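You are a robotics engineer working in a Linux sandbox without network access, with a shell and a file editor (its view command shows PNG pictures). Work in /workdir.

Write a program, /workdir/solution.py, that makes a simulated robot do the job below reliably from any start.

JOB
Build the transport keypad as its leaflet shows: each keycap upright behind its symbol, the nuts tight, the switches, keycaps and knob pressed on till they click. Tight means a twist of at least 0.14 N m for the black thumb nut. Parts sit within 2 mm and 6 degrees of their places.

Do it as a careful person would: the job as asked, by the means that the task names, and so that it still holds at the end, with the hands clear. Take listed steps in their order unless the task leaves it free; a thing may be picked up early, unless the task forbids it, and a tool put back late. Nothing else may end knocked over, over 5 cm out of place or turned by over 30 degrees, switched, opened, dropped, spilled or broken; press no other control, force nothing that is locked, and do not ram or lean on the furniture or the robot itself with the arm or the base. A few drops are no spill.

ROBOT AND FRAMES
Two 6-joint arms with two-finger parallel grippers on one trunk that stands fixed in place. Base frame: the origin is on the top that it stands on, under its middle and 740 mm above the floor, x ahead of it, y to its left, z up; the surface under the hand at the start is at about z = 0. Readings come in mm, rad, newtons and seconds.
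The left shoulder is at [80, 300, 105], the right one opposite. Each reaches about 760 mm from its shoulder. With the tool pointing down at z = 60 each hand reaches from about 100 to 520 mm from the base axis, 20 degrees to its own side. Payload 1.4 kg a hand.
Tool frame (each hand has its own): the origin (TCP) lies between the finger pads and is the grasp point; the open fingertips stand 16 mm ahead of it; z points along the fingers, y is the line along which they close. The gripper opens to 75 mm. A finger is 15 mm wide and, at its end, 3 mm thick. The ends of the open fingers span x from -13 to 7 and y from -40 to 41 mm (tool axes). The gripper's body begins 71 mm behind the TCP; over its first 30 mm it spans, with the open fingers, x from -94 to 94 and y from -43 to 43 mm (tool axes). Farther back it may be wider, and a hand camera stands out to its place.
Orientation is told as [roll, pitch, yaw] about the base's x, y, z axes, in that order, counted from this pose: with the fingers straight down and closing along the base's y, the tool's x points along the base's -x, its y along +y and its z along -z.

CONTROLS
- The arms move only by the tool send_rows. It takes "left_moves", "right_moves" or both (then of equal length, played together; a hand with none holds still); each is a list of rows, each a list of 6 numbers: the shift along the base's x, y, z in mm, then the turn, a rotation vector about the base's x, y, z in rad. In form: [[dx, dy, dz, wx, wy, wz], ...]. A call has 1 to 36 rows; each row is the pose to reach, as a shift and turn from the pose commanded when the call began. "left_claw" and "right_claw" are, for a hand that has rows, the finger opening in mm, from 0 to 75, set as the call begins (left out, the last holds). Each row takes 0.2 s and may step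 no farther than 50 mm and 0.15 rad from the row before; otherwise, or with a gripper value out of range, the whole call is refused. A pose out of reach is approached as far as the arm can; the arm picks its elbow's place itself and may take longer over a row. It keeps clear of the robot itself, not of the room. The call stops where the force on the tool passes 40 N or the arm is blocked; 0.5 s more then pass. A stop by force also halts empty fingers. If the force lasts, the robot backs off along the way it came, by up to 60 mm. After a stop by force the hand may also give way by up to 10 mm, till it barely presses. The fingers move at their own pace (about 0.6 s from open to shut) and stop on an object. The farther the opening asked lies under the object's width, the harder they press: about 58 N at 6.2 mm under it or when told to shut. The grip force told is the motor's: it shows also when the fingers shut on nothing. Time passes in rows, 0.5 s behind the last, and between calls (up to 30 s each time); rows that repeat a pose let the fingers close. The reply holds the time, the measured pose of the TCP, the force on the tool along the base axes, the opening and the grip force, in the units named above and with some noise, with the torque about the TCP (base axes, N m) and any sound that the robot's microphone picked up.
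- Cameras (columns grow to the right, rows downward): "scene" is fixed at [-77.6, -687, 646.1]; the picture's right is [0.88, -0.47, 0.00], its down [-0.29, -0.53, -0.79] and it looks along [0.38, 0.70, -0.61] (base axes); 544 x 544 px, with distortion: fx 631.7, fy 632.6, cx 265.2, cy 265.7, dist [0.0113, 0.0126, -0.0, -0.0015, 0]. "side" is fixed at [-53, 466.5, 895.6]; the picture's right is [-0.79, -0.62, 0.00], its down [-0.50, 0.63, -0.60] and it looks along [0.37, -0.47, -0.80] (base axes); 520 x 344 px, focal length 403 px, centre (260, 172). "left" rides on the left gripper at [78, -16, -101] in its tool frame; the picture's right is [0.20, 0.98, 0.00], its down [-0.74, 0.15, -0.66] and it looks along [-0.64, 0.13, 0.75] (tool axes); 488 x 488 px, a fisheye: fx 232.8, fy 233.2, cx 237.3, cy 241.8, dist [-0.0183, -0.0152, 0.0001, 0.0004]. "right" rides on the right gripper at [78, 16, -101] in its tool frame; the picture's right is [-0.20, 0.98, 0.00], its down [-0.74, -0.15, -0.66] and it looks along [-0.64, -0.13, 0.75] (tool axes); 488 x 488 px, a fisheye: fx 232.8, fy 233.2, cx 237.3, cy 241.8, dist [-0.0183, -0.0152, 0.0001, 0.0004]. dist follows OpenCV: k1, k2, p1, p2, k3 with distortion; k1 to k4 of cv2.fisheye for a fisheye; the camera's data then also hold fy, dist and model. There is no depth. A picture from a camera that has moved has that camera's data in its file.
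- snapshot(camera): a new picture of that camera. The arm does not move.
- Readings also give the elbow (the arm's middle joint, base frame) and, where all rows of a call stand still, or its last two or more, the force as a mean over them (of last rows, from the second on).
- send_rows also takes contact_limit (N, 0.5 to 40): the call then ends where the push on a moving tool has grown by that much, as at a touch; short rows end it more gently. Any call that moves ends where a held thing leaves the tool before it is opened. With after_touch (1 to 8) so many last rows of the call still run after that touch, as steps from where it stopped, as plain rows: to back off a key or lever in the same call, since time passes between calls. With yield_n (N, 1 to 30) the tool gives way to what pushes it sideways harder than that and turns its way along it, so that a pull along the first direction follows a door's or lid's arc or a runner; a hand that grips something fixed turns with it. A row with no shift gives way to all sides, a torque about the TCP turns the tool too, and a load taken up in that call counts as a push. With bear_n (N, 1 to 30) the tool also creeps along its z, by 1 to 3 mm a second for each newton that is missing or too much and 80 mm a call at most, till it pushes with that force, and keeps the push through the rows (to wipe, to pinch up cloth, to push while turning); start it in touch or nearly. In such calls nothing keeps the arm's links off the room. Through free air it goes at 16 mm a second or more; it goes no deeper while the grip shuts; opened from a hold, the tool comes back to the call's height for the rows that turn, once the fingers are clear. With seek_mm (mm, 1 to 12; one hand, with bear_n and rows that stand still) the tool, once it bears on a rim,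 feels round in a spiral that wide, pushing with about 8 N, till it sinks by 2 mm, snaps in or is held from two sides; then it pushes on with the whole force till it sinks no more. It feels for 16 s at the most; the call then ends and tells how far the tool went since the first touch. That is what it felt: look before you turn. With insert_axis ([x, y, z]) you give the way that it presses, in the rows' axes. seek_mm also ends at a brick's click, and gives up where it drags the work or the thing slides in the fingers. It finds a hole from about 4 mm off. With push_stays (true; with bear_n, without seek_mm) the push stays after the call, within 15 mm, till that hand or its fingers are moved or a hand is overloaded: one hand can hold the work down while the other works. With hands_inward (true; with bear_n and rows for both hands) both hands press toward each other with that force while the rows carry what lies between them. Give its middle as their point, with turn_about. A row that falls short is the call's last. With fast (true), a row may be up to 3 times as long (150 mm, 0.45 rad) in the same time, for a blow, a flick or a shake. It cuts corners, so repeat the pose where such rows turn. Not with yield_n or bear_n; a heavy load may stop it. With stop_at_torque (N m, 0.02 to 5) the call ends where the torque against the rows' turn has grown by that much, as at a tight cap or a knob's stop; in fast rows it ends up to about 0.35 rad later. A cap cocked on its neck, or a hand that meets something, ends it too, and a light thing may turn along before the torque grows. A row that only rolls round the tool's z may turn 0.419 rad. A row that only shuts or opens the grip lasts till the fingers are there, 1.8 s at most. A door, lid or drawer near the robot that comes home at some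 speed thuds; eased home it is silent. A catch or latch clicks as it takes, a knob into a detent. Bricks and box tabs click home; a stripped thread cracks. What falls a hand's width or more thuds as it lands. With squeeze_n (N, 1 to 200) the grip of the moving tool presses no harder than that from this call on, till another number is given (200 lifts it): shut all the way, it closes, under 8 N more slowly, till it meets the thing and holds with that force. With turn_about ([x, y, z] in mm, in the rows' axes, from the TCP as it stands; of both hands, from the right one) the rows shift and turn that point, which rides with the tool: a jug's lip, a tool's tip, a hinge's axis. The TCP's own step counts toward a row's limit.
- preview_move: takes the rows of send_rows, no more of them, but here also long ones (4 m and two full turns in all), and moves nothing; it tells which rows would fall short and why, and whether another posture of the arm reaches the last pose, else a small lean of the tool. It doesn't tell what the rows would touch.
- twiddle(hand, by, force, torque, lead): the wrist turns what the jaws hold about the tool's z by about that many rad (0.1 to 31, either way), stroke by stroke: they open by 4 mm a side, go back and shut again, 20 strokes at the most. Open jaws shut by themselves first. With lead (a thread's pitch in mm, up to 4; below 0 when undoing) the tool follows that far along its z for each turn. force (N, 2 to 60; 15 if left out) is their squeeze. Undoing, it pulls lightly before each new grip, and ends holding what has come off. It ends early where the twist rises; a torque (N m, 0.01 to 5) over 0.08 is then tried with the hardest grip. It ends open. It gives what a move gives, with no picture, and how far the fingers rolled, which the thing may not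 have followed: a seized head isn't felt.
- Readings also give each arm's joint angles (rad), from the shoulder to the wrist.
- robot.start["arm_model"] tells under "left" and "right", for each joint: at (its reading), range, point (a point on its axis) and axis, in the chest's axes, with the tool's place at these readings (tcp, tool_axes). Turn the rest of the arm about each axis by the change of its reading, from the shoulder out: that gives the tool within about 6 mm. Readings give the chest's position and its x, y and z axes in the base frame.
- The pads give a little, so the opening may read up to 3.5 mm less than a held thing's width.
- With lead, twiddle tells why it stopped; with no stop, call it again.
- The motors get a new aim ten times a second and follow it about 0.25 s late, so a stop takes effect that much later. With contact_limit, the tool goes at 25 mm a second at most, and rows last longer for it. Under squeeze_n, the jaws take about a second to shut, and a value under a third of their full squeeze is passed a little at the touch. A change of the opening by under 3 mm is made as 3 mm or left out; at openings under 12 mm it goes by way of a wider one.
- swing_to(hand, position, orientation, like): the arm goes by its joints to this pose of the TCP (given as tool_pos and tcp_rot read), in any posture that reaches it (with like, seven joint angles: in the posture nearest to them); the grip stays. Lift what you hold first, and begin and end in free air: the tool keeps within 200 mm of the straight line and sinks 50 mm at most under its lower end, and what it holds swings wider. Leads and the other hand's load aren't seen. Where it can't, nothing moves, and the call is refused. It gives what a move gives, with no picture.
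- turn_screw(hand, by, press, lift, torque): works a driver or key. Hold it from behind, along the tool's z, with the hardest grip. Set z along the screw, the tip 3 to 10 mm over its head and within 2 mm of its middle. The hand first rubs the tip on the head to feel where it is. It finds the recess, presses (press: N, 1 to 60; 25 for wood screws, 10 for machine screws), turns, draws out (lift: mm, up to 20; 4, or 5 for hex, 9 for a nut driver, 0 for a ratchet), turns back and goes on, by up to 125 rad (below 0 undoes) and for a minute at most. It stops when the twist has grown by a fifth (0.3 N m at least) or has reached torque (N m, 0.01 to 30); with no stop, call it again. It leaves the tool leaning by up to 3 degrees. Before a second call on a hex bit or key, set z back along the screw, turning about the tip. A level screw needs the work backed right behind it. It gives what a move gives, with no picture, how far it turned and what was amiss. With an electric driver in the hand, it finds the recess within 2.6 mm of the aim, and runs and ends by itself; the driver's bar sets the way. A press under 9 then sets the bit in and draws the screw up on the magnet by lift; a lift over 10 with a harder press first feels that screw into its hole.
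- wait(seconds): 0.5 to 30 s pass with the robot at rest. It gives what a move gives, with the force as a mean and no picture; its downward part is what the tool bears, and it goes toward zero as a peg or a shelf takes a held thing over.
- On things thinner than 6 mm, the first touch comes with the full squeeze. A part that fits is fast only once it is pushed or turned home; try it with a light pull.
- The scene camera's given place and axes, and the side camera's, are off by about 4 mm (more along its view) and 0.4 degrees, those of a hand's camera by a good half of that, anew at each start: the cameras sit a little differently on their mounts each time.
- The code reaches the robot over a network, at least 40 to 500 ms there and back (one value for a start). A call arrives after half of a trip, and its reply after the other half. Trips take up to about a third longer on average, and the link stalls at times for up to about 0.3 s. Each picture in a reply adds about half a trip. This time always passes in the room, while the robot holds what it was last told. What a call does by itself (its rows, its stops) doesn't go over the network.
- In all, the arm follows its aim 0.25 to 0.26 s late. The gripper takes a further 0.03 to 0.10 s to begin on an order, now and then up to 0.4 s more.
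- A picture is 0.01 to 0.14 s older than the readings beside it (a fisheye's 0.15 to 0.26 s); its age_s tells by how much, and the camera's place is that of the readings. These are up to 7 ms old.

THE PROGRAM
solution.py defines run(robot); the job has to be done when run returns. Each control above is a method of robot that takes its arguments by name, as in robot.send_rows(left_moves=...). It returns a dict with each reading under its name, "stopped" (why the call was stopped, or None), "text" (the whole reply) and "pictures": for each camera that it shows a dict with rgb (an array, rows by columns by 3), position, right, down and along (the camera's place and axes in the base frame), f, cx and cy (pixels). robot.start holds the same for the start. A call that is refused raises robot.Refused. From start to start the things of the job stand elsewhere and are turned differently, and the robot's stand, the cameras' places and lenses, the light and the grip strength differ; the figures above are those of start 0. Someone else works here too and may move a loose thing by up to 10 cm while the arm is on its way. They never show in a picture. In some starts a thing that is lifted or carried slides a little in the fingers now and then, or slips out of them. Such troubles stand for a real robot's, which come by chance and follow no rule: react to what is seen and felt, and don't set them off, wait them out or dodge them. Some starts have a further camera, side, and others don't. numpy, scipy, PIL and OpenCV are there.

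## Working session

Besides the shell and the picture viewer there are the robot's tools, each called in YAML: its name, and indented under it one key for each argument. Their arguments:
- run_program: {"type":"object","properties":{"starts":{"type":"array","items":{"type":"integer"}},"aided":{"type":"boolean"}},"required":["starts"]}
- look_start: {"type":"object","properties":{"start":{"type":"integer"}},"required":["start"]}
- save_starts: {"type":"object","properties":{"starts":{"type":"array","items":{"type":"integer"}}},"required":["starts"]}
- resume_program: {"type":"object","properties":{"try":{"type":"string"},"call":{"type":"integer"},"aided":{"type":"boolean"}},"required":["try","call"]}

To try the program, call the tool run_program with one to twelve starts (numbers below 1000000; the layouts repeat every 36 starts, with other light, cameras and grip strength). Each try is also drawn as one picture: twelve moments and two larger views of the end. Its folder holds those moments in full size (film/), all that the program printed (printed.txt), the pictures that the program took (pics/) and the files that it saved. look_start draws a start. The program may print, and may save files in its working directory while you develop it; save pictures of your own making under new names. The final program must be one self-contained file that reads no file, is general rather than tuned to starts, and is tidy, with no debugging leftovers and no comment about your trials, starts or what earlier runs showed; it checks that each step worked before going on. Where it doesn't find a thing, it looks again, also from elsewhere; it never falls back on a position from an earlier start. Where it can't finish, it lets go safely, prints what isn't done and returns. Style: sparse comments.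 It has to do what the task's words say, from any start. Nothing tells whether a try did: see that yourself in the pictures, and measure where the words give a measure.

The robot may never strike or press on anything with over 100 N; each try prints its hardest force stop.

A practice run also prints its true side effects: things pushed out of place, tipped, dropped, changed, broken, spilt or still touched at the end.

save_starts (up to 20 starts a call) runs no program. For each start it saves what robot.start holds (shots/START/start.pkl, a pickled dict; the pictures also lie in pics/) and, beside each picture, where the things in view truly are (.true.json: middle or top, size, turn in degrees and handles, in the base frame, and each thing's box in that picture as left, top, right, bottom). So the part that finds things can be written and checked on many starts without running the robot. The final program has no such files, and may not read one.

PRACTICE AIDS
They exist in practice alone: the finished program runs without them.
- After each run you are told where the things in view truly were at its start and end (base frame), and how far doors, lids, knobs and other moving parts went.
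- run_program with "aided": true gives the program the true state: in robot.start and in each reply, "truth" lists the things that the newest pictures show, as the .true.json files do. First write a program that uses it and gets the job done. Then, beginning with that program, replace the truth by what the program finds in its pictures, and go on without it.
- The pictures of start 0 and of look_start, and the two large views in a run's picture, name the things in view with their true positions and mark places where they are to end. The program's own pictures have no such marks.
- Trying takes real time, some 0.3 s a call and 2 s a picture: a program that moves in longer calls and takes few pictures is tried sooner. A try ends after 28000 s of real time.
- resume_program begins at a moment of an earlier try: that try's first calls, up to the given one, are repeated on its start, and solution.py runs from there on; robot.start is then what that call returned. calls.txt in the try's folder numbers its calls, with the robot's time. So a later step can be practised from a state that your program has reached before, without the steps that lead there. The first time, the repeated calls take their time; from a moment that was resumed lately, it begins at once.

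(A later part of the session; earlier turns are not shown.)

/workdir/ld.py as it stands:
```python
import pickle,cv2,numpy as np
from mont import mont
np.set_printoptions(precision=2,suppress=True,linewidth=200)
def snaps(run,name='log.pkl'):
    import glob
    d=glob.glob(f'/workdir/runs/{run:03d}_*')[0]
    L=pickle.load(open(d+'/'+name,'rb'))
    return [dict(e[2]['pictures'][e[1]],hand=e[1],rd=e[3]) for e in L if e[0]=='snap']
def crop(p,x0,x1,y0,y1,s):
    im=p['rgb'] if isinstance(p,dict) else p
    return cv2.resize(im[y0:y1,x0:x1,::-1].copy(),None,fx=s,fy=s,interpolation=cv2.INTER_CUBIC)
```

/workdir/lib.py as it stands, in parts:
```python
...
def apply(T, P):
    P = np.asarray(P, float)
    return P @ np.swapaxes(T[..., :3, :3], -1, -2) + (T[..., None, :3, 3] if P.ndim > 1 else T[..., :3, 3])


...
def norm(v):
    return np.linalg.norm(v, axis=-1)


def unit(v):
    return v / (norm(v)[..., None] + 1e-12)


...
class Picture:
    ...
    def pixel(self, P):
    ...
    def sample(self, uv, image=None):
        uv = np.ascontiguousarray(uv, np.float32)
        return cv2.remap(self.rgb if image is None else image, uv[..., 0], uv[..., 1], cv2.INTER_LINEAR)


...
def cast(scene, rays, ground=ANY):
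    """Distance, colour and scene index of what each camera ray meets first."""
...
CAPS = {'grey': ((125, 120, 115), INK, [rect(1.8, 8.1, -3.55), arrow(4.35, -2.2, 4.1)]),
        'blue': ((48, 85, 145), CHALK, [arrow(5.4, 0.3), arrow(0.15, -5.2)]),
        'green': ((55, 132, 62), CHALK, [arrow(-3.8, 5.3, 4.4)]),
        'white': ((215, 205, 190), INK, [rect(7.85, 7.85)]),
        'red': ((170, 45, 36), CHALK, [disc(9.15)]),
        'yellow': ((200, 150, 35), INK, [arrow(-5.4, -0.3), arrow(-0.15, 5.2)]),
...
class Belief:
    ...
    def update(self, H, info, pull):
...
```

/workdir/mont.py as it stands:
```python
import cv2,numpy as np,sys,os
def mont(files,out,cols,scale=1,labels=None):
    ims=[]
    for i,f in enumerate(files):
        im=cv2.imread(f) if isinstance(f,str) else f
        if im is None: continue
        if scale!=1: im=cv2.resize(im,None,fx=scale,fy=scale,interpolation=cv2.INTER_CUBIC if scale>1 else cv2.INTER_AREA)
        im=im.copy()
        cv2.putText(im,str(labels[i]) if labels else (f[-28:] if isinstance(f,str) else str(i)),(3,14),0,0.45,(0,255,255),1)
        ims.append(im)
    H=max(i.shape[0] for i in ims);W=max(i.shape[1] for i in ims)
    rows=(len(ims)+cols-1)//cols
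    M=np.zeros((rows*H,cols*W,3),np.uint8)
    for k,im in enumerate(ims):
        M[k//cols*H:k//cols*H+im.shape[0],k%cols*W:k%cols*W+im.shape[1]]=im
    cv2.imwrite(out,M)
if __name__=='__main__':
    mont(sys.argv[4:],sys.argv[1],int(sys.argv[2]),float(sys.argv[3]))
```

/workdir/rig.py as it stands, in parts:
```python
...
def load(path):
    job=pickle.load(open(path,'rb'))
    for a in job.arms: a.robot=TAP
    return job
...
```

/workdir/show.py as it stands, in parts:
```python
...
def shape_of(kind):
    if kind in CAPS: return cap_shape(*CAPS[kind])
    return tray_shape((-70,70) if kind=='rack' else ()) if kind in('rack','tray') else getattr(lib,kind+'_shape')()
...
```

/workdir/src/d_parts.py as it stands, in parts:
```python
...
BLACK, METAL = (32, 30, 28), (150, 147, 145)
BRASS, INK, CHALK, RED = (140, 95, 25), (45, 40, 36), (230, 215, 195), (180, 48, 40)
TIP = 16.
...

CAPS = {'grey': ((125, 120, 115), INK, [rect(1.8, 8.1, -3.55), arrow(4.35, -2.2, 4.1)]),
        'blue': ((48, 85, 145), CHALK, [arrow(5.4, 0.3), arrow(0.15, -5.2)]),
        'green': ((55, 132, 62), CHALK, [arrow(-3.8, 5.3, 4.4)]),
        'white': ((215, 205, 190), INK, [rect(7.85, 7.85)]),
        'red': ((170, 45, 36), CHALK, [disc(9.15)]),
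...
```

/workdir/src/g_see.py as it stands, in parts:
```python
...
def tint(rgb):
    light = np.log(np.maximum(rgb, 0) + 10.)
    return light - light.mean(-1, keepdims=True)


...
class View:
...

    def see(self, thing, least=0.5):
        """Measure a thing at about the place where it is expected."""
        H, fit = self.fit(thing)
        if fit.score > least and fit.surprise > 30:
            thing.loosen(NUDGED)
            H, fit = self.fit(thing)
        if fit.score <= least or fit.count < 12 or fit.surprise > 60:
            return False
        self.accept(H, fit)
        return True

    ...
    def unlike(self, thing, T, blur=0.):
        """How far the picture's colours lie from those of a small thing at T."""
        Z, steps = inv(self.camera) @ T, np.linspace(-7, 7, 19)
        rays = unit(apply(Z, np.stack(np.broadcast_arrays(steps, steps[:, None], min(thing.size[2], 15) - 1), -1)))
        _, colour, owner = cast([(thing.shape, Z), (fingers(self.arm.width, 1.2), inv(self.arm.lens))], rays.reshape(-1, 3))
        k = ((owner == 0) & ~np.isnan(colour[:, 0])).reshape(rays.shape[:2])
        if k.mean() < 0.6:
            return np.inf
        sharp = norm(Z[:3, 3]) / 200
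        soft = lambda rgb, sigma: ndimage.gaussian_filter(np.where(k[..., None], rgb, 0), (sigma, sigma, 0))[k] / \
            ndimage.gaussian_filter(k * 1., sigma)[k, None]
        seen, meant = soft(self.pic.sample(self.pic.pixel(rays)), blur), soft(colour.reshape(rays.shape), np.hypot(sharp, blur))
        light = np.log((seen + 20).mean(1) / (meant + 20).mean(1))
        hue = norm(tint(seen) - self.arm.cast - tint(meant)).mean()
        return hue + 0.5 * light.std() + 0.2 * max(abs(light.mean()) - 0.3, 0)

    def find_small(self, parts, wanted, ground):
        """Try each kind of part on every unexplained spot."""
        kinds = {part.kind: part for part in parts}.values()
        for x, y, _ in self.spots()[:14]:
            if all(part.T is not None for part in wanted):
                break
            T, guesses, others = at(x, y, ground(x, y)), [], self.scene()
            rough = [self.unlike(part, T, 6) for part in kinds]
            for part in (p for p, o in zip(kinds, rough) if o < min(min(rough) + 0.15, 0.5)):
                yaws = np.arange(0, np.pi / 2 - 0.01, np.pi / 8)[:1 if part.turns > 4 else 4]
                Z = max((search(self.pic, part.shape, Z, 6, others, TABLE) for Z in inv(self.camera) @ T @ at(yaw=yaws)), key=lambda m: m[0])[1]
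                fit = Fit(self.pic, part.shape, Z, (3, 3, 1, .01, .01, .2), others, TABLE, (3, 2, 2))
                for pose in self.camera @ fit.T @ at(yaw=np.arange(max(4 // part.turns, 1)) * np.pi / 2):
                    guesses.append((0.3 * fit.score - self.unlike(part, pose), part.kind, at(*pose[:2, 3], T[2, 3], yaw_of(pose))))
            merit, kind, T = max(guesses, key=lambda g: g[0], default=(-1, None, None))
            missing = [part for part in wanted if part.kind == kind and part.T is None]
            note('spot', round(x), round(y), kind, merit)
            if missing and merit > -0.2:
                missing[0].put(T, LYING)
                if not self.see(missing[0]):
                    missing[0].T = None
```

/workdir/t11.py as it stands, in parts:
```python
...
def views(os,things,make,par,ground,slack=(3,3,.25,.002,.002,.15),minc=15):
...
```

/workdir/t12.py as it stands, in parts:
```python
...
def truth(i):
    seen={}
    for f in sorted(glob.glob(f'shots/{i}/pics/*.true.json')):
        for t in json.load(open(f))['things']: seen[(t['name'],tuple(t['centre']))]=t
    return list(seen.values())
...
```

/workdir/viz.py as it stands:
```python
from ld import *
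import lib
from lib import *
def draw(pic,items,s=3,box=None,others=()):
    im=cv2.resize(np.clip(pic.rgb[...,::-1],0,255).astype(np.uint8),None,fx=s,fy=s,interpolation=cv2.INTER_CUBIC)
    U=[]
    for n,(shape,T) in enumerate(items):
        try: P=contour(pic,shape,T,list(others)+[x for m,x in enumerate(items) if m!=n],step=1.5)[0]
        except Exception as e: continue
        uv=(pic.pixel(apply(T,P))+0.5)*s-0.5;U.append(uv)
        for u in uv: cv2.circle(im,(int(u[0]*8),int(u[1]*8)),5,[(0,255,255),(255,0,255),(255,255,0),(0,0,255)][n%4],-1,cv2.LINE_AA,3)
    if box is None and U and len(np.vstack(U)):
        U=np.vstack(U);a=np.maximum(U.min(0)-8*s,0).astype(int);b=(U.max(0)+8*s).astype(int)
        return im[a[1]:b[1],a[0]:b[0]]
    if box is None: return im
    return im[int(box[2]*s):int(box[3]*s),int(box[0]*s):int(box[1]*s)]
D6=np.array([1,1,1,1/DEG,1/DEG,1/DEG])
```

```bash
cd /workdir && cat src/i_job.py rig.py rp.py solution.py build.py
```

```text
# ---------------------------------------------------------------- the job

class Job(Bench):
    def __init__(self, robot):
        super().__init__(robot)
        self.working = None

    def park(self, arm):
        self.travel(arm, from_stance(arm.name, np.array([0, 260, 190, 0, 0, 0])))

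    def travel(self, arm, goal, **options):
        if self.working not in (None, arm):
            self.park(self.working)
        self.working = arm
        path = self.route(arm, goal)
        if not arm.send(path + path[-1:] * 2, **options):
            raise Setback('the way was blocked')
        arm.trim()

    def visit(self, point, roll=0., arms=None):
        """A near view of a point."""
        (cost, goal), arm = min(((self.vantage(arm, np.asarray(point, float), roll), arm) for arm in arms or self.arms),
                                key=lambda o: o[0][0] - 0.5 * (o[1] is self.working))
        if np.isinf(cost):
            raise Setback('no view of the place')
        self.travel(arm, goal, claw=75)
        return View(arm, self.things)

    def look(self, arm, *wanted):
        """Measure the wanted things along with the nearest large one."""
        view = View(arm, self.things)
        others = [t for t in (*self.trays, self.base) if t.T is not None and t not in wanted]
        others.sort(key=lambda t: norm((t.pose - arm.pose)[:2, 3]))
        if not any(t.large and t is not arm.held for t in wanted):
            view.see(others[0])
        return view, [view.see(t) for t in wanted]

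    def scan(self, view, parts):
        """Check what is known in a view, and look for those of parts that are missing."""
        for thing in self.things:
            if thing.T is not None and thing.large and view.covers(thing):
                view.see(thing)
        for part in parts:
            if part.T is None and part.large:
                view.find_large(part, *LARGE[part.kind])
            elif part.T is not None and not part.parent and view.covers(part):
                view.confirm(part)
        if any(part.T is None and not part.large for part in parts):
            view.find_small(self.small, parts, self.ground)

    def survey(self):
        for arm, tray in zip(self.arms, self.trays):
            View(arm, self.things, Picture(arm.reply['pictures'][arm.name])).fit_fingers()
            side = np.sign(FEET[arm.name][1])
            for swing in (max(side * arm.q[0], 0.15), -0.3, -0.95):
                arm.move(from_stance(arm.name, np.array([side * swing, 260, 210, 0, 0, 0])), hold=2)
                view = View(arm, self.things)
                arm.cast = colour_cast(view.pic)
                if tray.T is None:
                    view.find_large(tray, TRAY_TOP, LYING, 0.7)
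                self.scan(view, [self.base] * (tray.T is not None))
            arm.move(from_stance(arm.name, np.array([0, 260, 190, 0, 0, 0])))
        if any(tray.T is None for tray in self.trays):
            raise Stuck('the trays are not to be seen')
        kits = [self.board, self.plate, *self.switches], [*self.nuts, *self.caps, self.knob]
        for arm, tray, kit in list(zip(self.arms, self.trays, kits))[::-1]:
            for x, y, roll in ((60, 55, 0), (60, -55, -0.6), (-70, -50, -0.9), (-70, 50, 0.9)):
                self.scan(self.visit(apply(tray.T, (x, y, TRAY_TOP)), roll, [arm]), kit)
        for part in (self.board, self.base):
            for x, roll in ((-40, 0.5), (40, -0.5)):
                if part.T is not None:
                    self.scan(self.visit(apply(part.T, (x, 0, 10)), roll), [part, self.plate])

    def find(self, part):
        """Search round where a part was last, then all over the work place."""
        points = [apply(t.T, (x, y, TRAY_TOP)) for t in self.trays for x in (-80, 70) for y in (-75, 75)]
        middle = np.mean(points, 0)
        points += [middle + (x, y, 0) for x in (-130, 0, 110) for y in (-70, 70)]
        near = part.last if part.last is not None else self.trays[part not in self.switches and not part.large].T[:3, 3]
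        points.sort(key=lambda p: norm(p - near))
        points = [near + (x, y, 0) for x, y in ((0, 0), (70, 0), (-60, 0), (0, 90), (0, -90))] + points
        for k, point in enumerate(points):
            with contextlib.suppress(Setback):
                self.scan(self.visit((*point[:2], 12), 0.6 * (k % 3 - 1)), [p for p in (self.base, *self.parts) if not p.done])
            if part.T is not None:
                return
        raise Stuck(f'the {part.kind} is not to be found')

    def pick(self, arm, part, grip):
        width, planned = part.widths[grip[1]], part.pose
        self.travel(arm, up(planned @ part.grips[grip], RISE), claw=width + SPARE)
        view, _ = self.look(arm)
        if not view.confirm(part):
            raise Setback(f'the {part.kind} is not where it was')
        change = untwist(inv(planned) @ part.pose)
        if norm(change[:3]) > 8 or norm(change[3:]) > 0.15:
            raise Setback(f'the {part.kind} lies otherwise than thought')
        arm.move(up(part.pose @ part.grips[grip], 8), step=10, hold=2)
        View(arm, self.things).see(part)
        goal, error = part.pose @ part.grips[grip], 0.
        if not part.large:
            tips = part.grips[grip][2, 3] - TIP
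            error = arm.lower(up(goal, -tips), tips + 2, 1)
            note('touch', part.kind, error)
            if abs(error) > 4:
                raise Setback('something is in the way of the fingers')
            goal = up(goal, error)
        arm.settle(goal, 1.2 if part.large else 0.7, 0.7)
        across, high = arm.miss(goal)
        if across > 3 or high > 2.5:
            raise Setback('something is in the way of the fingers')
        arm.stay(6, claw=0, squeeze_n=part.squeeze)
        if not -3.5 < arm.width - width < 1.3:
            arm.stay(3, claw=width + SPARE)
            raise Setback(f'the {part.kind} is not held right')
        slip = untwist(inv(goal) @ arm.pose) * (1, 0, 1, 0, 1, 0)
        arm.hold(part, inv(part.grips[grip] @ twist(slip)), (1, 1, 1, .04, .03, .02) if part.large else (.5, .5, .5, .01, .01, .01))

    def release(self, arm, T, spread, parent=None):
        """Let go of the held part, now at T on parent, and back off to see it."""
        part = arm.held
        arm.steer(arm.pose)
        arm.held = None
        part.put(T, spread, parent)
        arm.stay(4, claw=min(arm.width + SPARE, 75))
        arm.move(up(arm.pose, RISE), step=15, hold=2)

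    def set_down(self, arm, place):
        part = arm.held
        self.travel(arm, up(place, 20) @ inv(part.T))
        if abs(arm.lower(place @ inv(part.T), 5, 2)) > 5:
            raise Setback('the place is not free')
        self.release(arm, at(*part.pose[:2, 3], place[2, 3], yaw_of(part.pose)), (2, 2, .1, .001, .001, .05))
        if not self.look(arm, part)[1][0]:
            part.lose()
            raise Setback(f'the {part.kind} did not stay')

    def move_to(self, part, place):
        cost, arm, grip = self.best_grip(part, self.placing, place) if place is not None else (np.inf, None, None)
        if np.isinf(cost):
            raise Setback(f'no way to move the {part.kind}')
        self.pick(arm, part, grip)
        self.set_down(arm, place)

    def set_base(self):
        """Put the base where both hands reach it."""
        for part in (self.board, self.plate):
            if part.T is None:
                with contextlib.suppress(Stuck):
                    self.find(part)
        self.move_to(self.base, self.base_place())

    def fit_on(self, part):
        """Take a part, by way of a stopover if no hand can bring it straight, and fit it to its seat."""
        if not any(arm.held for arm in self.arms):
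            for _ in range(2):
                cost, arm, grip = self.best_grip(part, self.seating, self.base.pose)
                if np.isfinite(cost):
                    break
                if part is self.board:
                    self.set_base()
                else:
                    self.move_to(part, None if part.large else self.stopover(part))
            else:
                raise Setback(f'no hand can bring the {part.kind}')
            self.pick(arm, part, grip)
        arm = self.working
        way = abs(part.grips - inv(part.T)).sum((-1, -2)).min(0).argmin()
        tool = part.grips[self.seating(arm, part, self.base.pose)[:, way].argmin(), way]
        seat = part.seat @ min(part.spins, key=lambda S: abs(S @ inv(part.T) - tool).sum())
        goal = lambda: part.home.pose @ seat @ inv(part.T)
        self.travel(arm, up(goal(), part.hover))
        for shift in ((0, 0), (0, 0), (.8, 0), (-.8, 0), (0, .8), (0, -.8)):
            self.aim_up(arm, part, goal)
            height = arm.lower(at(*shift) @ goal(), part.entry + 2.5, 0.8 if part.large else 0.5, 115 * part.large)
            note('lowered', part.kind, height, untwist(inv(part.home.pose @ seat) @ part.pose))
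            if part.large and height < 2.5 or part.kind == 'nut' and height < part.entry - 3:
                break
            if not part.large and part.kind != 'nut' and arm.push((8, 13, 18, 24, 30)):
                note('clicked', part.kind, untwist(inv(part.home.pose @ seat) @ part.pose))
                break
            arm.steer(up(arm.pose, 3))
            arm.move(up(goal(), part.hover), step=10, hold=2)
        else:
            raise Setback(f'the {part.kind} does not go on')
        if part.kind == 'nut':
            return self.screw(arm, part)
        self.release(arm, seat, (.4, .4, .2, .002, .002, .003) if part.large else (.3, .3, 1, .005, .005, .02), part.home)
        self.base.loosen(SHOVED)
        if part is self.plate:
            part.shape = plate_shape((55, 52, 35))
        seen = self.look(arm, self.base, part)[1][1]
        note('seated', part.kind, seen, untwist(inv(seat) @ part.T))
        if part.large and not seen:
            part.lose()
            raise Setback(f'the {part.kind} is not on its seat')

    def aim_up(self, arm, part, goal):
        """Measure the held part and its seat till both agree with what is expected."""
        self.base.loosen(SHOVED)
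        for spread in (0.3, 3):
            part.loosen(spread * np.array([1, 1, 1, .02, .02, .02]))
            view, seen = self.look(arm, *dict.fromkeys([self.base, part.home, part]))
            if not seen[0]:
                self.base.loosen((8, 8, 0, 0, 0, .05))
            across = arm.miss(goal())[0]
            if across > 4:
                arm.move(up(goal(), part.hover), hold=2)
            elif seen[0] and seen[-1]:
                return

    def screw(self, arm, nut):
        """Run a nut down its stud stroke by stroke, till it lies on the plate and takes the twist."""
        tips = nut.grips[0, 0, 2, 3]
        tool = lambda yaw, z: down(*apply(self.base.pose @ nut.seat, (0, 0, z + tips)), yaw)
        height = arm.miss(tool(0, 0))[1]
        for _ in range(36):
            now = arm.q[0] + wrap(yaw_of(arm.pose @ down()) - arm.q[0])
            yaws = now + np.arange(-40, 41) * 0.1
            free = np.isfinite(self.strain(arm, tool(yaws, height), 4)) & (abs(yaws - arm.q[0]) < 2.2)
            free[40] = True
            runs = ndimage.label(free)[0]
            first, last = yaws[runs == runs[40]][[-1, 0]]
            arm.steer(tool(now, height - 4))
            turned = arm.send([arm.as_read(tool(yaw, height - 4)) for yaw in np.linspace(now, last, int((now - last) / 0.125) + 2)[1:]],
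                              stop_at_torque=0.2)
            now = arm.q[0] + wrap(yaw_of(arm.pose @ down()) - arm.q[0])
            height = arm.miss(tool(0, 0))[1]
            twist_now = 0
            if not turned:
                arm.stay(3)
                arm.send([arm.as_read(tool(now - a, height - 4)) for a in (.02, .04, .06, .06, .06, .06)])
                twist_now = arm.reply[arm.name + '_ft_torque'][2]
            note('stroke', turned, height, twist_now)
            arm.steer(arm.pose)
            if arm.held:
                arm.held = None
                nut.put(up(nut.seat, height), (.2, .2, 1.5, .005, .005, .001), self.base)
            arm.stay(3, claw=38)
            arm.send([arm.as_read(tool(yaw, height)) for yaw in np.r_[np.linspace(now, first, int((first - now) / 0.26) + 2)[1:], first, first]], fast=True)
            nut.loosen((0, 0, 1, 0, 0, 0))
            self.base.loosen((1.5, 1.5, 0, 0, 0, .015))
            self.look(arm, self.base, self.plate, nut)
            height = nut.T[2, 3] - PLATE_TOP
            note('nut', height, untwist(self.base.pose))
            if twist_now > 0.18 and height < 1.5:
                arm.move(up(arm.pose, RISE), step=15)
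                return
            arm.settle(tool(first, height), 0.7, 1)
            arm.stay(5, claw=0, squeeze_n=14)
        raise Stuck('the nut does not get tight')

    def persist(self, part, step):
        """Try a step again and again, finding its part anew where that has gone."""
        for _ in range(8):
            try:
                if part.T is None:
                    self.find(part)
                step()
                return
            except Setback as trouble:
                print(f'{trouble}; trying again')
                self.working.move(up(self.working.pose, 15), step=10)
        raise Stuck(f'the {part.kind} could not be fitted')

    def build(self):
        self.survey()
        self.persist(self.base, self.set_base)
        for part in self.parts:
            self.persist(part, lambda: self.fit_on(part))
            part.done = True
        self.park(self.working)
# development harness: logging, overlays, checkpoints
import os
os.environ['OMP_NUM_THREADS']=os.environ['OPENBLAS_NUM_THREADS']='1'
import sys,pickle,time,traceback;sys.path.insert(0,'/workdir')
import lib
from lib import *
cv2.setNumThreads(1)
D6=np.array([1,1,1,1/DEG,1/DEG,1/DEG])
np.set_printoptions(precision=2,suppress=True,linewidth=220)
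class Tap:
    def __init__(s,robot): s.r=robot;s.start=robot.start;s.n=0;s.Refused=robot.Refused;s.log=[('start',{},robot.start)];s.f=open('out.txt','w');s.t=0
    def __getattr__(s,k):
        def call(**kw):
            r=getattr(s.r,k)(**kw);s.n+=1;s.log.append((k,kw,{a:b for a,b in r.items() if a!='pictures'}));s.t=r.get('time',s.t);return r
        return call
    def say(s,*a): print('[%d t%.0f]'%(s.n,s.t),*['%.2f'%x if isinstance(x,float) else x*D6 if isinstance(x,np.ndarray) and x.shape==(6,) else x for x in a],file=s.f,flush=True)
TAP=None
def say(*a): TAP.say(*a)
def extra(r): return [l for l in r['text'].split('\n') if not l.startswith(('left_','right_','time','chest','right joints','left joints'))]
def hook():
    fit=View.fit;init=View.__init__;see=View.see
    def init2(s,arm,things,pic=None):
        init(s,arm,things,pic);s.drawn=[];s.n=TAP.n
        s.rec=dict(n=s.n,q=arm.q.copy(),play=arm.play.copy(),width=arm.width,name=arm.name,read=arm.read,drawn=s.drawn,pic={k:v for k,v in s.pic.__dict__.items() if k not in('rgb','gradient','ids')},lens=arm.lens,C=s.camera,cast=arm.cast,all=[],held=arm.held and arm.held.kind)
        s.rec['png']=cv2.imencode('.png',s.pic.rgb.astype(np.uint8))[1];VIEWS.append(s.rec)
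    def fit2(s,th):
        t0=time.process_time();H,f=fit(s,th);Z=inv(s.camera)@th.pose
        if sys._getframe(1).f_code.co_name=='trial': return H,f
        say('  fit',th.kind,'%.2f %d s%d'%(f.score,f.count,f.surprise),untwist(inv(Z)@f.T),'sd',np.sqrt(np.diag(H@s.arm.belief.P@H.T))[:3],'%.2fs'%(time.process_time()-t0))
        s.drawn.append((th.kind,f.T,f.score,f.count));s.rec.update(lens=s.arm.lens,C=s.camera,cast=s.arm.cast,all=[(t.kind,inv(s.camera)@t.pose) for t in s.things if t.T is not None])
        return H,f
    View.fit=fit2;View.__init__=init2
    lib.note=lambda *a:say('#',*a)
def tap(robot):
    global TAP
    TAP=Tap(robot)
    take=Arm.take
    def take2(s,r):
        take(s,r);P=s.pose;k,kw,_=TAP.log[-1]
        o={a.split('_')[-1]:round(b,1) for a,b in kw.items() if 'moves' not in a};n=len(kw.get(s.name+'_moves',[]))
        say(s.name[0],n,o or '',P[:3,3].round(1),'y%.1f t%.1f'%(yaw_of(P@se3(DOWN,(0,0,0)))/DEG,tilt_of(P)/DEG),'F',np.round(r.get(s.name+'_mean force',r[s.name+'_force']),1),'Tz',r[s.name+'_ft_torque'][2],'w',s.width,r[s.name+'_grip_force'],*extra(r));return r
    Arm.take=take2;hook()
    lib.print=lambda *a:say('!!',*a)
    for name in('pick','set_down','fit_on','find','screw','set_base','move_to'):
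        def wrap_(f,name=name):
            def g(s,*a,**k):
                say('==',name,*[getattr(x,'kind',getattr(x,'name',untwist(x) if isinstance(x,np.ndarray) else x)) for x in a],'cpu%.0f'%time.process_time());return f(s,*a,**k)
            return g
        setattr(Job,name,wrap_(getattr(Job,name)))
    return TAP
VIEWS=[]
def finish(job=None):
    if job:
        for t in job.things: say('END',t.kind,None if t.T is None else untwist(t.pose),getattr(t,'done',''))
    say('cpu%.0f'%time.process_time())
    pickle.dump(VIEWS,open('views.pkl','wb'))
    pickle.dump(TAP.log,open('calls.pkl','wb'))
def save(name,job):
    for a in job.arms: a.robot=None
    pickle.dump(job,open(name+'.pkl','wb'));say('CHECKPOINT',name)
    for a in job.arms: a.robot=TAP
def load(path):
    job=pickle.load(open(path,'rb'))
    for a in job.arms: a.robot=TAP
    return job
def dev(robot,body):
    robot=tap(robot);job=None
    try: job=Job(robot);body(job)
    except Exception: say('CRASH',traceback.format_exc());print(traceback.format_exc()[-300:])
    finally: finish(job)
# rp.py RUN START... : replay the survey's pictures through the present code; logs in /tmp/rp/START/out.txt
import rig
from rig import *
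from show import load_views,run_dir
from ev import compare
class FR: Refused=Exception
first=True
def replay(run,st):
    global first
    V=[v for v in load_views(f'{run}:{st}')];r=FR();r.start=pickle.load(open(run_dir(f'{run}:{st}')+'/calls.pkl','rb'))[0][2]
    os.makedirs(f'/tmp/rp/{st}',exist_ok=True);os.chdir(f'/tmp/rp/{st}');rig.VIEWS.clear()
    if first: tap(r);first=False
    else: rig.TAP=Tap(r)
    job=Job(r);V=[v for v in V if v['n']][:18];t0=time.process_time()
    def picture(arm):
        v=V.pop(0);assert v['name']==arm.name;arm.follow(v['read']);arm.play=v['play'];arm.width=v['width'];rig.TAP.n=v['n'];return v['pic']
    def visit(point,roll=0,arms=None):
        if not V: raise StopIteration
        return View(job.arms[V[0]['name']=='right'],job.things)
    Arm.picture=picture;Arm.move=lambda *a,**k:None;job.visit=visit
    try: job.survey()
    except StopIteration: pass
    print(st,st%36,compare(st,[(t.kind,t.T) for t in job.things[2:]]),'%.0fs'%(time.process_time()-t0),flush=True)
    del job.visit;save('job',job);finish(job);return job
if __name__=='__main__':
    for st in sys.argv[2:]: replay(int(sys.argv[1]),int(st))
import sys; sys.path.insert(0,'/workdir')
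from rig import *
def body(job):
    job.survey()
    X=job.base_place();say('place',None if X is None else untwist(X))
def run(robot): dev(robot,body)
import glob,sys
src=''.join(open(f).read() for f in sorted(glob.glob('/workdir/src/*.py')))
open('/workdir/lib.py','w').write(src)
```

```bash
cd /workdir; cat show.py ev.py
```

```text
# show.py RUN[:START] n1 n2 ... : overlays of the fits in the views taken at those calls
from viz import *
import sys,glob
def shape_of(kind):
    if kind in CAPS: return cap_shape(*CAPS[kind])
    return tray_shape((-70,70) if kind=='rack' else ()) if kind in('rack','tray') else getattr(lib,kind+'_shape')()
def run_dir(run):
    a=str(run).split(':')
    return sorted(glob.glob(f'/workdir/runs/{int(a[0]):03d}_'+('start'+a[1] if a[1:] else '*')))[0]
def load_views(run):
    V=pickle.load(open(run_dir(run)+'/views.pkl','rb'))
    for v in V:
        p=Picture.__new__(Picture);p.__dict__.update(v['pic']);p.rgb=cv2.imdecode(v['png'],1).astype(np.float32);v['pic']=p
    return V
if __name__=='__main__':
    a=sys.argv[1:];s=2;box=(0,488,0,400);cols=2;plain=False
    while a[0][0]=='-':
        o=a.pop(0)
        if o=='-z': s=4;box=(160,320,130,290);cols=3
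        if o=='-s': s=1.3;cols=3
        if o=='-p': plain=True
    V={v['n']:v for v in load_views(a[0])};ims=[]
    for n in a[1:]:
        v=V[int(n)];kinds=[d[0] for d in v['drawn']]
        ims.append(draw(v['pic'],[] if plain else [(shape_of(d[0]),d[1]) for d in v['drawn']],s,box,[(fingers(v['width'],1.2),inv(v['lens']))]+[(shape_of(k),T) for k,T in v['all'] if k not in kinds]))
    mont(ims,'/workdir/v/a.png',min(cols,len(ims)),labels=a[1:])
# ev.py RUN : what the survey found against the truth, less a common shift per arm
from viz import *
import sys,glob,re
from t12 import truth
def compare(st,found):
    T=truth(st%36);rows=[]
    for kind,P in found:
        if P is None: rows.append((kind,None));continue
        c=[x for x in T if kind in x['name'].split() and (kind!='switch' or x['size'][0]<30) and (kind!='board' or 'circ' in x['name'])]
        if not c: continue
        p=apply(P,(0,0,7.7*(kind=='board')))[:2];x=min(c,key=lambda x:norm(np.array(x['centre'][:2])-p))
        n={'white':4,'red':4,'purple':2,'switch':4}.get(kind,1)
        rows.append((kind,p-x['centre'][:2],wrap(yaw_of(P)-x['yaw']*DEG,2*np.pi/n)/DEG*(kind!='nut'),tilt_of(P)/DEG-x['tilt']))
    out=[];sh={}
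    left=lambda k:k in('switch','board','plate')
    for s in(1,0): sh[s]=np.median([r[1] for r in rows if r[1] is not None and left(r[0])==s] or [(0,0)],0)
    for r in rows:
        if r[1] is None: out.append(r[0]+' MISSING');continue
        d=min(norm(r[1]-sh[s]) for s in((0,1) if r[0]=='base' else (int(left(r[0])),)))
        if d>4+3*(r[0]=='base') or abs(r[2])>4 or abs(r[3])>2: out.append('%s d%.0f y%.0f t%.0f'%(r[0],d,r[2],r[3]))
    return 'shift L%s R%s %s'%(sh[1].round(),sh[0].round(),out)
if __name__=='__main__':
  for d in sorted(glob.glob('runs/%03d_*'%int(sys.argv[1]))):
    st=int(d.split('start')[1]);found=[];txt=open(d+'/out.txt').read()
    for m in re.finditer(r'END (\w+) (None|\[.*?\])',txt):
        found.append((m[1],None if m[2]=='None' else twist(np.array(m[2][1:-1].split(),float)/D6)))
    print(st,st%36,compare(st,found),re.findall(r'cpu\d+',txt)[-1],re.findall(r'place (.*)',txt))
```

```bash
cd /workdir && grep -h "# spot" /tmp/rp/*/out.txt | awk '{k=$7; m=$8; if(m>-0.35){s[k]=s[k]" "m}} END{for(k in s) print k, s[k]}' | cut -c1-330; grep -h "fit knob" /tmp/rp/*/out.txt | awk '{printf "%s/%s ", $5,$6}'; echo; cat viz.py | head -40; ls /tmp/rp; ls runs | tail -12
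```

```text
switch  0.09 0.10 0.08 0.10 0.11 0.01 0.07 0.09 0.07 0.09 0.07 0.07 0.06 0.01 0.07 0.06 0.09 0.06 0.08 0.07 0.11 0.04 0.04 0.02 0.09 0.07 0.06 0.08 0.08 0.05 0.09 0.11 0.10 0.06 0.09 0.07 0.05 0.07 0.09 0.07 0.06 0.05 0.03 0.10 0.11 0.09 0.07 0.08 0.07 0.06 0.07 0.11 0.03 0.10 0.07 0.06 0.04 0.07 0.07 0.03 0.08 0.12 0.09 0.11 0.
purple  0.01 0.01 0.02 0.07 -0.12 -0.03 -0.05 0.00 0.06 -0.06
nut  0.19 0.19 -0.11 0.19 0.20 0.20 0.21 -0.10 -0.08 0.20 0.19 -0.21 -0.33 -0.14 -0.24 0.20 0.21 0.19 0.15 0.18 0.19 -0.12 0.16 0.15 -0.11 0.20 0.17 0.19 0.17 -0.07
grey  -0.13 -0.12 -0.12 -0.18 0.07 -0.08 -0.20 -0.34 0.10 -0.29 -0.29 0.14 -0.11 -0.11 -0.06 0.13 -0.07 -0.24 -0.08 0.13 -0.23 -0.16 0.17 -0.14 -0.12 -0.25 -0.18 -0.13 -0.10 -0.24 -0.17 -0.18 0.15 -0.28 -0.26 -0.24 -0.07 0.10 -0.30 -0.18 -0.34 -0.27 0.11 -0.22 -0.10 -0.18 -0.24 -0.13 -0.15 -0.14 -0.12 -0.14 0.07 -0.23
red  0.01 0.07 0.06 0.09 0.07 0.05 0.00 0.07 0.03 -0.04
yellow  -0.23 -0.18 -0.18 -0.12 -0.14 -0.11 -0.16 -0.24 -0.24 -0.12 -0.23 -0.14 -0.27 -0.18
white  0.08 0.12 0.12 0.08 -0.23 0.12 0.13 0.13 -0.28 0.10 -0.27 0.12 0.07
knob  0.06 0.01 -0.21 -0.01 -0.13 -0.15 -0.09 -0.04 -0.05 -0.23 -0.03 -0.13 -0.08 -0.14 -0.06 -0.08 -0.09 -0.12 -0.10 0.11 -0.04 -0.16 -0.04 -0.02 -0.04 -0.29 -0.12 -0.03 -0.04 -0.12 -0.19 -0.09 -0.24 -0.09 -0.08 -0.10 -0.09 0.11 -0.17 0.01 -0.07 -0.14 -0.07 -0.04 -0.00 -0.31 -0.08 -0.17 -0.23 -0.21 -0.14 -0.02 -0.14 -0.12 -0.11
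green  -0.05 -0.01 0.05 -0.01 -0.02 -0.01 -0.03 0.00 -0.03 -0.07
blue  -0.10 -0.03 -0.03 -0.02 -0.08 -0.05 -0.07 -0.03 -0.07 -0.11
0.65/24 0.61/29 0.75/24 0.64/29 0.79/26 0.69/32 0.77/25 0.83/38 0.81/36 0.95/45 0.77/26 0.62/28 0.22/5 0.19/3 0.63/29 0.74/25 0.71/33 0.23/9 0.26/6 0.22/5 0.17/7 0.50/23 0.41/5 0.31/5 0.15/5 0.65/20 0.70/24 0.63/28 
from ld import *
import lib
from lib import *
def draw(pic,items,s=3,box=None,others=()):
    im=cv2.resize(np.clip(pic.rgb[...,::-1],0,255).astype(np.uint8),None,fx=s,fy=s,interpolation=cv2.INTER_CUBIC)
    U=[]
    for n,(shape,T) in enumerate(items):
        try: P=contour(pic,shape,T,list(others)+[x for m,x in enumerate(items) if m!=n],step=1.5)[0]
        except Exception as e: continue
        uv=(pic.pixel(apply(T,P))+0.5)*s-0.5;U.append(uv)
        for u in uv: cv2.circle(im,(int(u[0]*8),int(u[1]*8)),5,[(0,255,255),(255,0,255),(255,255,0),(0,0,255)][n%4],-1,cv2.LINE_AA,3)
    if box is None and U and len(np.vstack(U)):
        U=np.vstack(U);a=np.maximum(U.min(0)-8*s,0).astype(int);b=(U.max(0)+8*s).astype(int)
        return im[a[1]:b[1],a[0]:b[0]]
    if box is None: return im
    return im[int(box[2]*s):int(box[3]*s),int(box[0]*s):int(box[1]*s)]
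D6=np.array([1,1,1,1/DEG,1/DEG,1/DEG])
221
223
226
227
228
229
236
240
243
244
015_start61
015_start69
016_start221
016_start223
016_start226
016_start227
016_start228
016_start229
016_start236
016_start240
016_start243
016_start244
```

```bash
cd /workdir && cat > t25.py <<'E'
from viz import *
from show import load_views,shape_of
import pickle,sys
from collections import defaultdict
D=defaultdict(list);K=[];Y=[]
for st in (221,223,226,227,228,229,236,240,243,244):
    V=pickle.load(open(f'/tmp/rp/{st}/views.pkl','rb'))
    for v in V:
        if not v['drawn']: continue
        p=Picture.__new__(Picture);p.__dict__.update(v['pic']);p.rgb=cv2.imdecode(v['png'],1).astype(np.float32)
        for kind,Z,sc,cnt in v['drawn']:
            if kind in CAPS and sc>0.5:
                g=np.linspace(-6.5,6.5,14);rays=unit(apply(Z,np.stack(np.broadcast_arrays(g,g[:,None],10.2),-1)))
                _,col,own=cast([(shape_of(kind),Z)],rays.reshape(-1,3));rgb=p.sample(p.pixel(rays)).reshape(-1,3)
                body=(abs(col-CAPS[kind][0]).sum(1)<5).reshape(14,14);b=ndimage.binary_erosion(body,border_value=1).ravel()
                ink=ndimage.binary_erosion(~body).ravel()
                f=lambda m:(np.median(rgb[m],0)+10)*np.exp(-v['cast'])-10 if m.any() else np.full(3,np.nan)
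                D[kind].append(np.r_[f(b),f(ink)])
            if kind=='knob' and len(K)<24:
                im=draw(p,[(shape_of(kind),Z)],3);K.append(cv2.resize(im,(200,160)));cv2.putText(K[-1],'%d %.2f'%(st,sc),(2,14),0,.5,(0,0,255))
for k,a in D.items(): print(k,len(a),np.nanmedian(a,0).round(),np.nanstd(a,0).round(),CAPS[k][:2])
mont(K,'/workdir/v/a.png',6)
E
python t25.py
```

```text
purple 30 [127.  84. 139. 237. 216. 205.] [31. 22. 32. 35. 36. 38.] ((108, 48, 122), (230, 215, 195))
blue 20 [ 82. 102. 152. 232. 220. 214.] [18. 20. 27. 29. 29. 31.] ((48, 85, 145), (230, 215, 195))
red 16 [177.  68.  56. 241. 215. 198.] [34. 17. 15. 29. 30. 33.] ((170, 45, 36), (230, 215, 195))
grey 12 [139. 129. 140.  67.  60.  56.] [41. 35. 30. 48. 35. 46.] ((125, 120, 115), (45, 40, 36))
white 22 [219. 198. 180.  63.  57.  53.] [42. 41. 41. 24. 22. 21.] ((215, 205, 190), (45, 40, 36))
green 16 [ 93. 146.  88. 236. 228. 204.] [20. 25. 18. 26. 28. 30.] ((55, 132, 62), (230, 215, 195))
yellow 7 [218. 169.  62.  72.  60.  35.] [32. 25. 12. 15. 12.  9.] ((200, 150, 35), (45, 40, 36))
```

View /workdir/v/a.png

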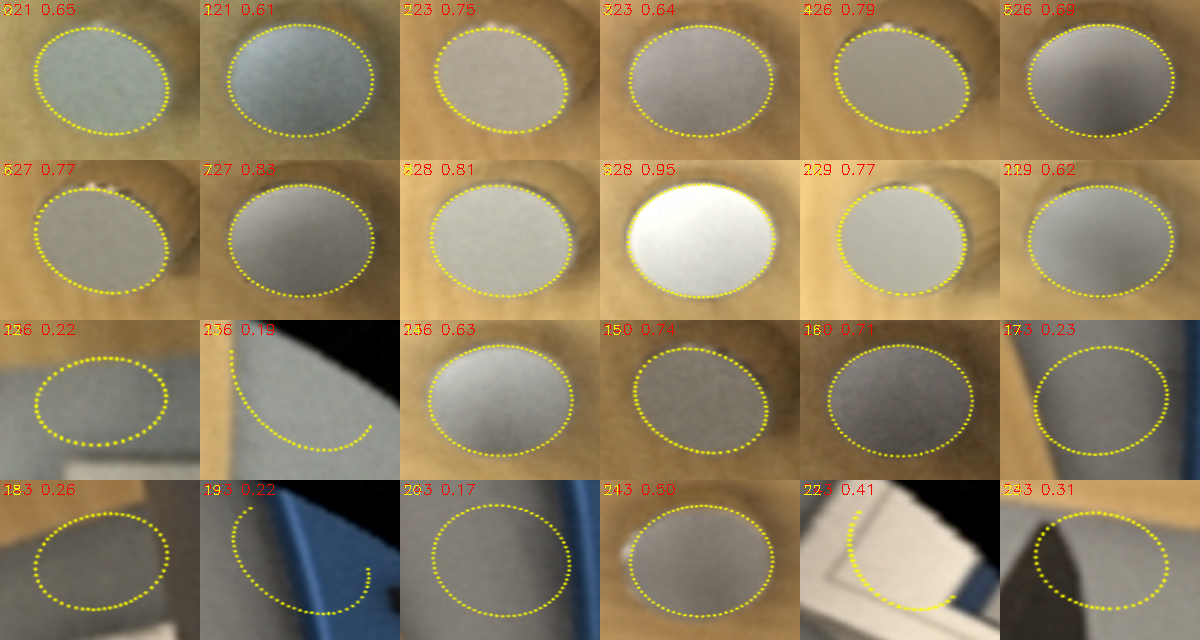

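```bash
cd /workdir && python - <<'E'
import re
p='src/d_parts.py';s=open(p).read()
s=s.replace("(45, 40, 36), (230, 215, 195), (180, 48, 40)","(55, 50, 42), (235, 218, 203), (180, 48, 40)")
for a,b in (("(125, 120, 115), INK","(130, 124, 122), INK"),("(48, 85, 145)","(64, 92, 146)"),("(55, 132, 62)","(74, 136, 74)"),("(215, 205, 190), INK","(219, 204, 188), INK"),("(170, 45, 36)","(173, 56, 47)"),("(200, 150, 35)","(212, 164, 55)"),("(108, 48, 122)","(116, 66, 128)")):
    assert a in s,a; s=s.replace(a,b)
open(p,'w').write(s)
p='src/g_see.py';s=open(p).read()
a=s.index("        sharp = norm(Z[:3, 3]) / 200");b=s.index("    def find_small")
s=s[:a]+'''        soft = lambda rgb, sigma: ndimage.gaussian_filter(np.where(k[..., None], rgb, 0), (sigma, sigma, 0))[k] / \\
            ndimage.gaussian_filter(k * 1., sigma)[k, None]
        seen, meant = self.pic.sample(self.pic.pixel(rays)), colour.reshape(rays.shape)
        light = np.log((soft(seen, blur) + 20).mean(1) / (soft(meant, np.hypot(norm(Z[:3, 3]) / 200, blur)) + 20).mean(1))
        hue = norm(tint(soft(seen, blur + 3)) - self.arm.cast - tint(soft(meant, blur + 3))).mean()
        return hue + 0.5 * light.std() + 0.2 * max(abs(light.mean()) - 0.3, 0)

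'''+s[b:]
s=s.replace("def see(self, thing, least=0.5):","def see(self, thing, least=0.42):")
open(p,'w').write(s)
E
python build.py; (python rp.py 16 221 223 226 227 228 > o1.txt 2>&1 &) ; python rp.py 16 229 236 240 243 244 > o2.txt 2>&1; sleep 5; cat o1.txt o2.txt | cut -c1-200;  grep -h "# spot" /tmp/rp/*/out.txt | awk '{k=$7; m=$8; if(m>-0.25){s[k]=s[k]" "m}} END{for(k in s) print k, s[k]}' | cut -c1-230
```

```text
221 5 shift L[0. 0.] R[0. 0.] ['grey MISSING'] 34s
223 7 shift L[0. 0.] R[0. 0.] [] 38s
226 10 shift L[0. 0.] R[0. 0.] [] 34s
227 11 shift L[0. 0.] R[0. 0.] [] 35s
228 12 shift L[0. 0.] R[0. 0.] [] 28s
229 13 shift L[0. 0.] R[0. 0.] ['switch MISSING'] 40s
236 20 shift L[0. 0.] R[0. 0.] [] 35s
240 24 shift L[0. 0.] R[0. 0.] [] 31s
243 27 shift L[0. 0.] R[0. 0.] ['switch MISSING'] 36s
244 28 shift L[0. 0.] R[0. 0.] [] 32s
switch  0.12 0.11 0.13 0.12 0.14 0.02 0.12 0.11 0.11 0.14 0.09 0.10 0.09 0.03 0.10 0.09 0.12 0.09 0.11 0.12 0.14 0.07 0.07 0.07 0.13 0.09 0.11 0.11 0.11 0.08 0.12 0.14 0.11 0.09 0.13 0.09 0.08 0.10 0.13 0.08 0.13 0.08 0.07 0.13 0.
purple  0.15 0.15 0.15 0.20 0.02 0.13 0.10 0.14 0.19 0.10
nut  0.21 0.21 -0.11 0.21 0.21 0.21 0.22 -0.10 -0.08 0.22 0.21 -0.21 -0.15 -0.23 0.21 0.22 0.21 0.19 0.20 0.20 -0.12 0.19 0.19 -0.10 0.22 0.21 0.20 0.19
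grey  -0.13 -0.11 -0.10 0.07 -0.08 0.11 0.15 -0.11 -0.10 -0.07 0.14 -0.08 0.14 -0.23 -0.17 0.19 -0.15 -0.12 -0.18 -0.13 -0.10 -0.17 -0.16 0.16 -0.08 0.12 -0.23 -0.15 -0.21 0.12 -0.09 -0.11 -0.14 -0.13 -0.11 -0.13 0.09
red  0.14 0.18 0.18 0.20 0.18 0.17 0.14 0.18 0.15 0.10
yellow  0.01 0.06 0.11 0.09 0.12 0.07 -0.03 0.13 -0.06 -0.03
white  0.12 0.16 0.16 0.11 -0.23 0.15 0.17 0.16 0.14 0.16 -0.19 0.08
knob  0.06 0.01 -0.01 -0.14 -0.15 -0.03 -0.09 -0.04 -0.05 -0.17 -0.03 -0.13 -0.08 -0.14 -0.06 -0.08 -0.09 -0.12 -0.09 0.11 -0.04 -0.16 -0.04 -0.02 -0.04 -0.12 -0.03 -0.04 -0.12 -0.19 -0.06 -0.24 -0.09 -0.08 -0.10 -0.09 0.11 -0.17 
green  0.10 -0.24 0.13 0.18 0.13 0.14 0.13 0.13 0.14 0.12 0.10
blue  0.04 0.11 0.11 0.12 0.07 0.10 0.09 0.11 0.07 0.07
```

```bash
cd /workdir && grep -n -i "grey" /tmp/rp/221/out.txt | cut -c1-160; python - <<'E'
from t12 import truth
print([(x['name'],x['centre']) for x in truth(5) if 'grey' in x['name']])
E
```

```text
23:[16 t0] # spot 315 -19 grey -0.13
24:[16 t0]   fit grey 0.15 6 s3 [  9.64 -17.09  -0.    -0.     0.    -2.49] sd [10.21 10.23  0.34] 0.02s
25:[16 t0] # spot 357 -13 grey -0.11
26:[16 t0]   fit grey 0.59 6 s5 [19.24 13.53  0.02  0.   -0.   -0.74] sd [10.24 10.24  0.31] 0.03s
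27:[16 t0] # spot 343 -15 grey -0.10
28:[16 t0]   fit grey 0.28 6 s5 [18.23 15.98  0.02  0.   -0.   -3.32] sd [10.18 10.28  0.31] 0.03s
30:[16 t0] # spot 415 -85 grey -0.28
66:[22 t0] # spot 243 -118 grey 0.07
69:[22 t0] # spot 233 -34 grey -0.08
141:[37 t0] END grey None False
[('grey keycap', [243.0, -118.0, 13.0])]
```

```bash
cd /workdir && sed -n 56,72p /tmp/rp/221/out.txt | cut -c1-140; grep -n "^\[2[0-9]" /tmp/rp/221/out.txt | grep -v "fit\|unlike" | head -20 | cut -c1-100
```

```text
[20 t0] # unlike purple [0.15 0.14]
[20 t0]   fit purple 0.74 53 s0 [ 0.12  0.33  0.03  0.01  0.01 -0.8 ] sd [10.14 10.19  0.21] 0.03s
[20 t0] # spot 246 -249 green 0.10
[20 t0]   fit green 0.87 61 s0 [ 0.05 -0.1   0.05 -0.01 -0.02  0.11] sd [10.15 10.14  0.3 ] 0.03s
[20 t0] # spot 250 -195 yellow 0.01
[20 t0]   fit yellow 0.62 56 s0 [ 0.19 -0.1   0.03 -0.01 -0.01 -0.77] sd [10.14 10.13  0.28] 0.03s
[20 t0] # spot 184 -311 knob -0.17
[20 t0] # spot 296 -333 knob -0.03
[22 t0]   fit tray 0.78 157 s2 [-0.74 -1.37  0.07 -0.05  0.06 -0.16] sd [0.8  0.88 0.72] 0.04s
[22 t0]   fit base 0.82 188 s2 [ 0.59 -0.27 -0.41 -0.17 -0.02 -0.04] sd [0.61 0.48 0.58] 0.04s
[22 t0] # spot 243 -118 grey 0.07
[22 t0] # spot 237 -66 knob -0.13
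[22 t0] # spot 201 -92 knob -0.41
[22 t0] # spot 233 -34 grey -0.08
[22 t0] # spot 321 -74 nut -0.38
[22 t0] # spot 263 -62 knob -0.08
[25 t0]   fit rack 0.59 162 s3 [ 1.16  4.45 -1.31  0.2  -0.49 -0.3 ] sd [3.51 3.77 3.39] 0.18s
58:[20 t0] # spot 246 -249 green 0.10
60:[20 t0] # spot 250 -195 yellow 0.01
62:[20 t0] # spot 184 -311 knob -0.17
63:[20 t0] # spot 296 -333 knob -0.03
66:[22 t0] # spot 243 -118 grey 0.07
67:[22 t0] # spot 237 -66 knob -0.13
68:[22 t0] # spot 201 -92 knob -0.41
69:[22 t0] # spot 233 -34 grey -0.08
70:[22 t0] # spot 321 -74 nut -0.38
71:[22 t0] # spot 263 -62 knob -0.08
75:[25 t0] # spot 292 438 switch 0.12
77:[25 t0] # spot 292 476 switch 0.11
79:[25 t0] # spot 486 376 knob -0.14
80:[25 t0] # spot 370 534 nut -0.11
81:[25 t0] # spot 488 344 knob -0.06
82:[25 t0] # spot 338 522 knob -0.08
83:[25 t0] # spot 258 520 knob -0.09
88:[27 t0] # spot 293 310 switch 0.13
90:[27 t0] # spot 429 440 nut -0.38
91:[27 t0] # spot 415 266 yellow -0.42
```

```bash
cd /workdir && python - <<'E'
import pickle
for st in (221,229,243):
    V=pickle.load(open(f'runs/016_start{st}/views.pkl','rb'));print([(v['n'],v['name'][0]) for v in V])
E
grep -h "spot.*switch" /tmp/rp/229/out.txt | cut -c1-60|tr '\n' ' '; python - <<'E'
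from t12 import truth
for i in (13,27): print([(x['centre'][:2]) for x in truth(i) if 'switch' in x['name'] and x['size'][0]<30])
E
grep -h "END switch" /tmp/rp/229/out.txt /tmp/rp/243/out.txt | cut -c20-50 | tr '\n' ' '
```

```text
[(0, 'l'), (2, 'l'), (4, 'l'), (6, 'l'), (7, 'r'), (9, 'r'), (11, 'r'), (13, 'r'), (16, 'r'), (18, 'r'), (20, 'r'), (22, 'r'), (25, 'l'), (27, 'l'), (29, 'l'), (31, 'l'), (33, 'l'), (35, 'l'), (37, 'l'), (39, 'l')]
[(0, 'l'), (2, 'l'), (4, 'l'), (6, 'l'), (7, 'r'), (9, 'r'), (11, 'r'), (13, 'r'), (16, 'r'), (18, 'r'), (20, 'r'), (22, 'r'), (25, 'l'), (27, 'l'), (29, 'l'), (31, 'l'), (33, 'l'), (35, 'l'), (37, 'l'), (39, 'l')]
[(0, 'l'), (2, 'l'), (4, 'l'), (6, 'l'), (7, 'r'), (9, 'r'), (11, 'r'), (13, 'r'), (16, 'r'), (18, 'r'), (20, 'r'), (22, 'r'), (25, 'l'), (27, 'l'), (29, 'l'), (31, 'l'), (33, 'l'), (35, 'l'), (37, 'l')]
[25 t0] # spot 233 374 switch 0.09 [25 t0] # spot 237 322 switch 0.08 [27 t0] # spot 237 267 switch 0.10 [27 t0] # spot 239 211 switch 0.13 [29 t0] # spot 183 298 switch 0.08 [29 t0] # spot 167 220 switch 0.13 [[237.0, 379.0], [239.0, 323.0], [242.0, 267.0], [244.0, 211.0], [178.0, 348.0], [188.0, 298.0], [173.0, 218.0]]
[[278.0, 243.0], [291.0, 172.0], [293.0, 131.0], [296.0, 75.0], [230.0, 212.0], [232.0, 156.0], [234.0, 100.0]]
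[229.14 377.26   8.    -0.      [231.41 321.19   8.03  -0.      [233.66 265.29   8.01   0.      [235.64 209.26   8.01   0.      [180.5  295.92   8.    -0.      [164.32 216.52   8.    -0.    - None False [289.59 167.59   8.02  -0.      [290.89 126.48   8.01  -0.      [292.31  70.36   8.01  -0.      [229.85 152.8    8.01   0.      [231.42  96.6    8.     0.      [228.42 208.85   8.    -0.      None False 
```

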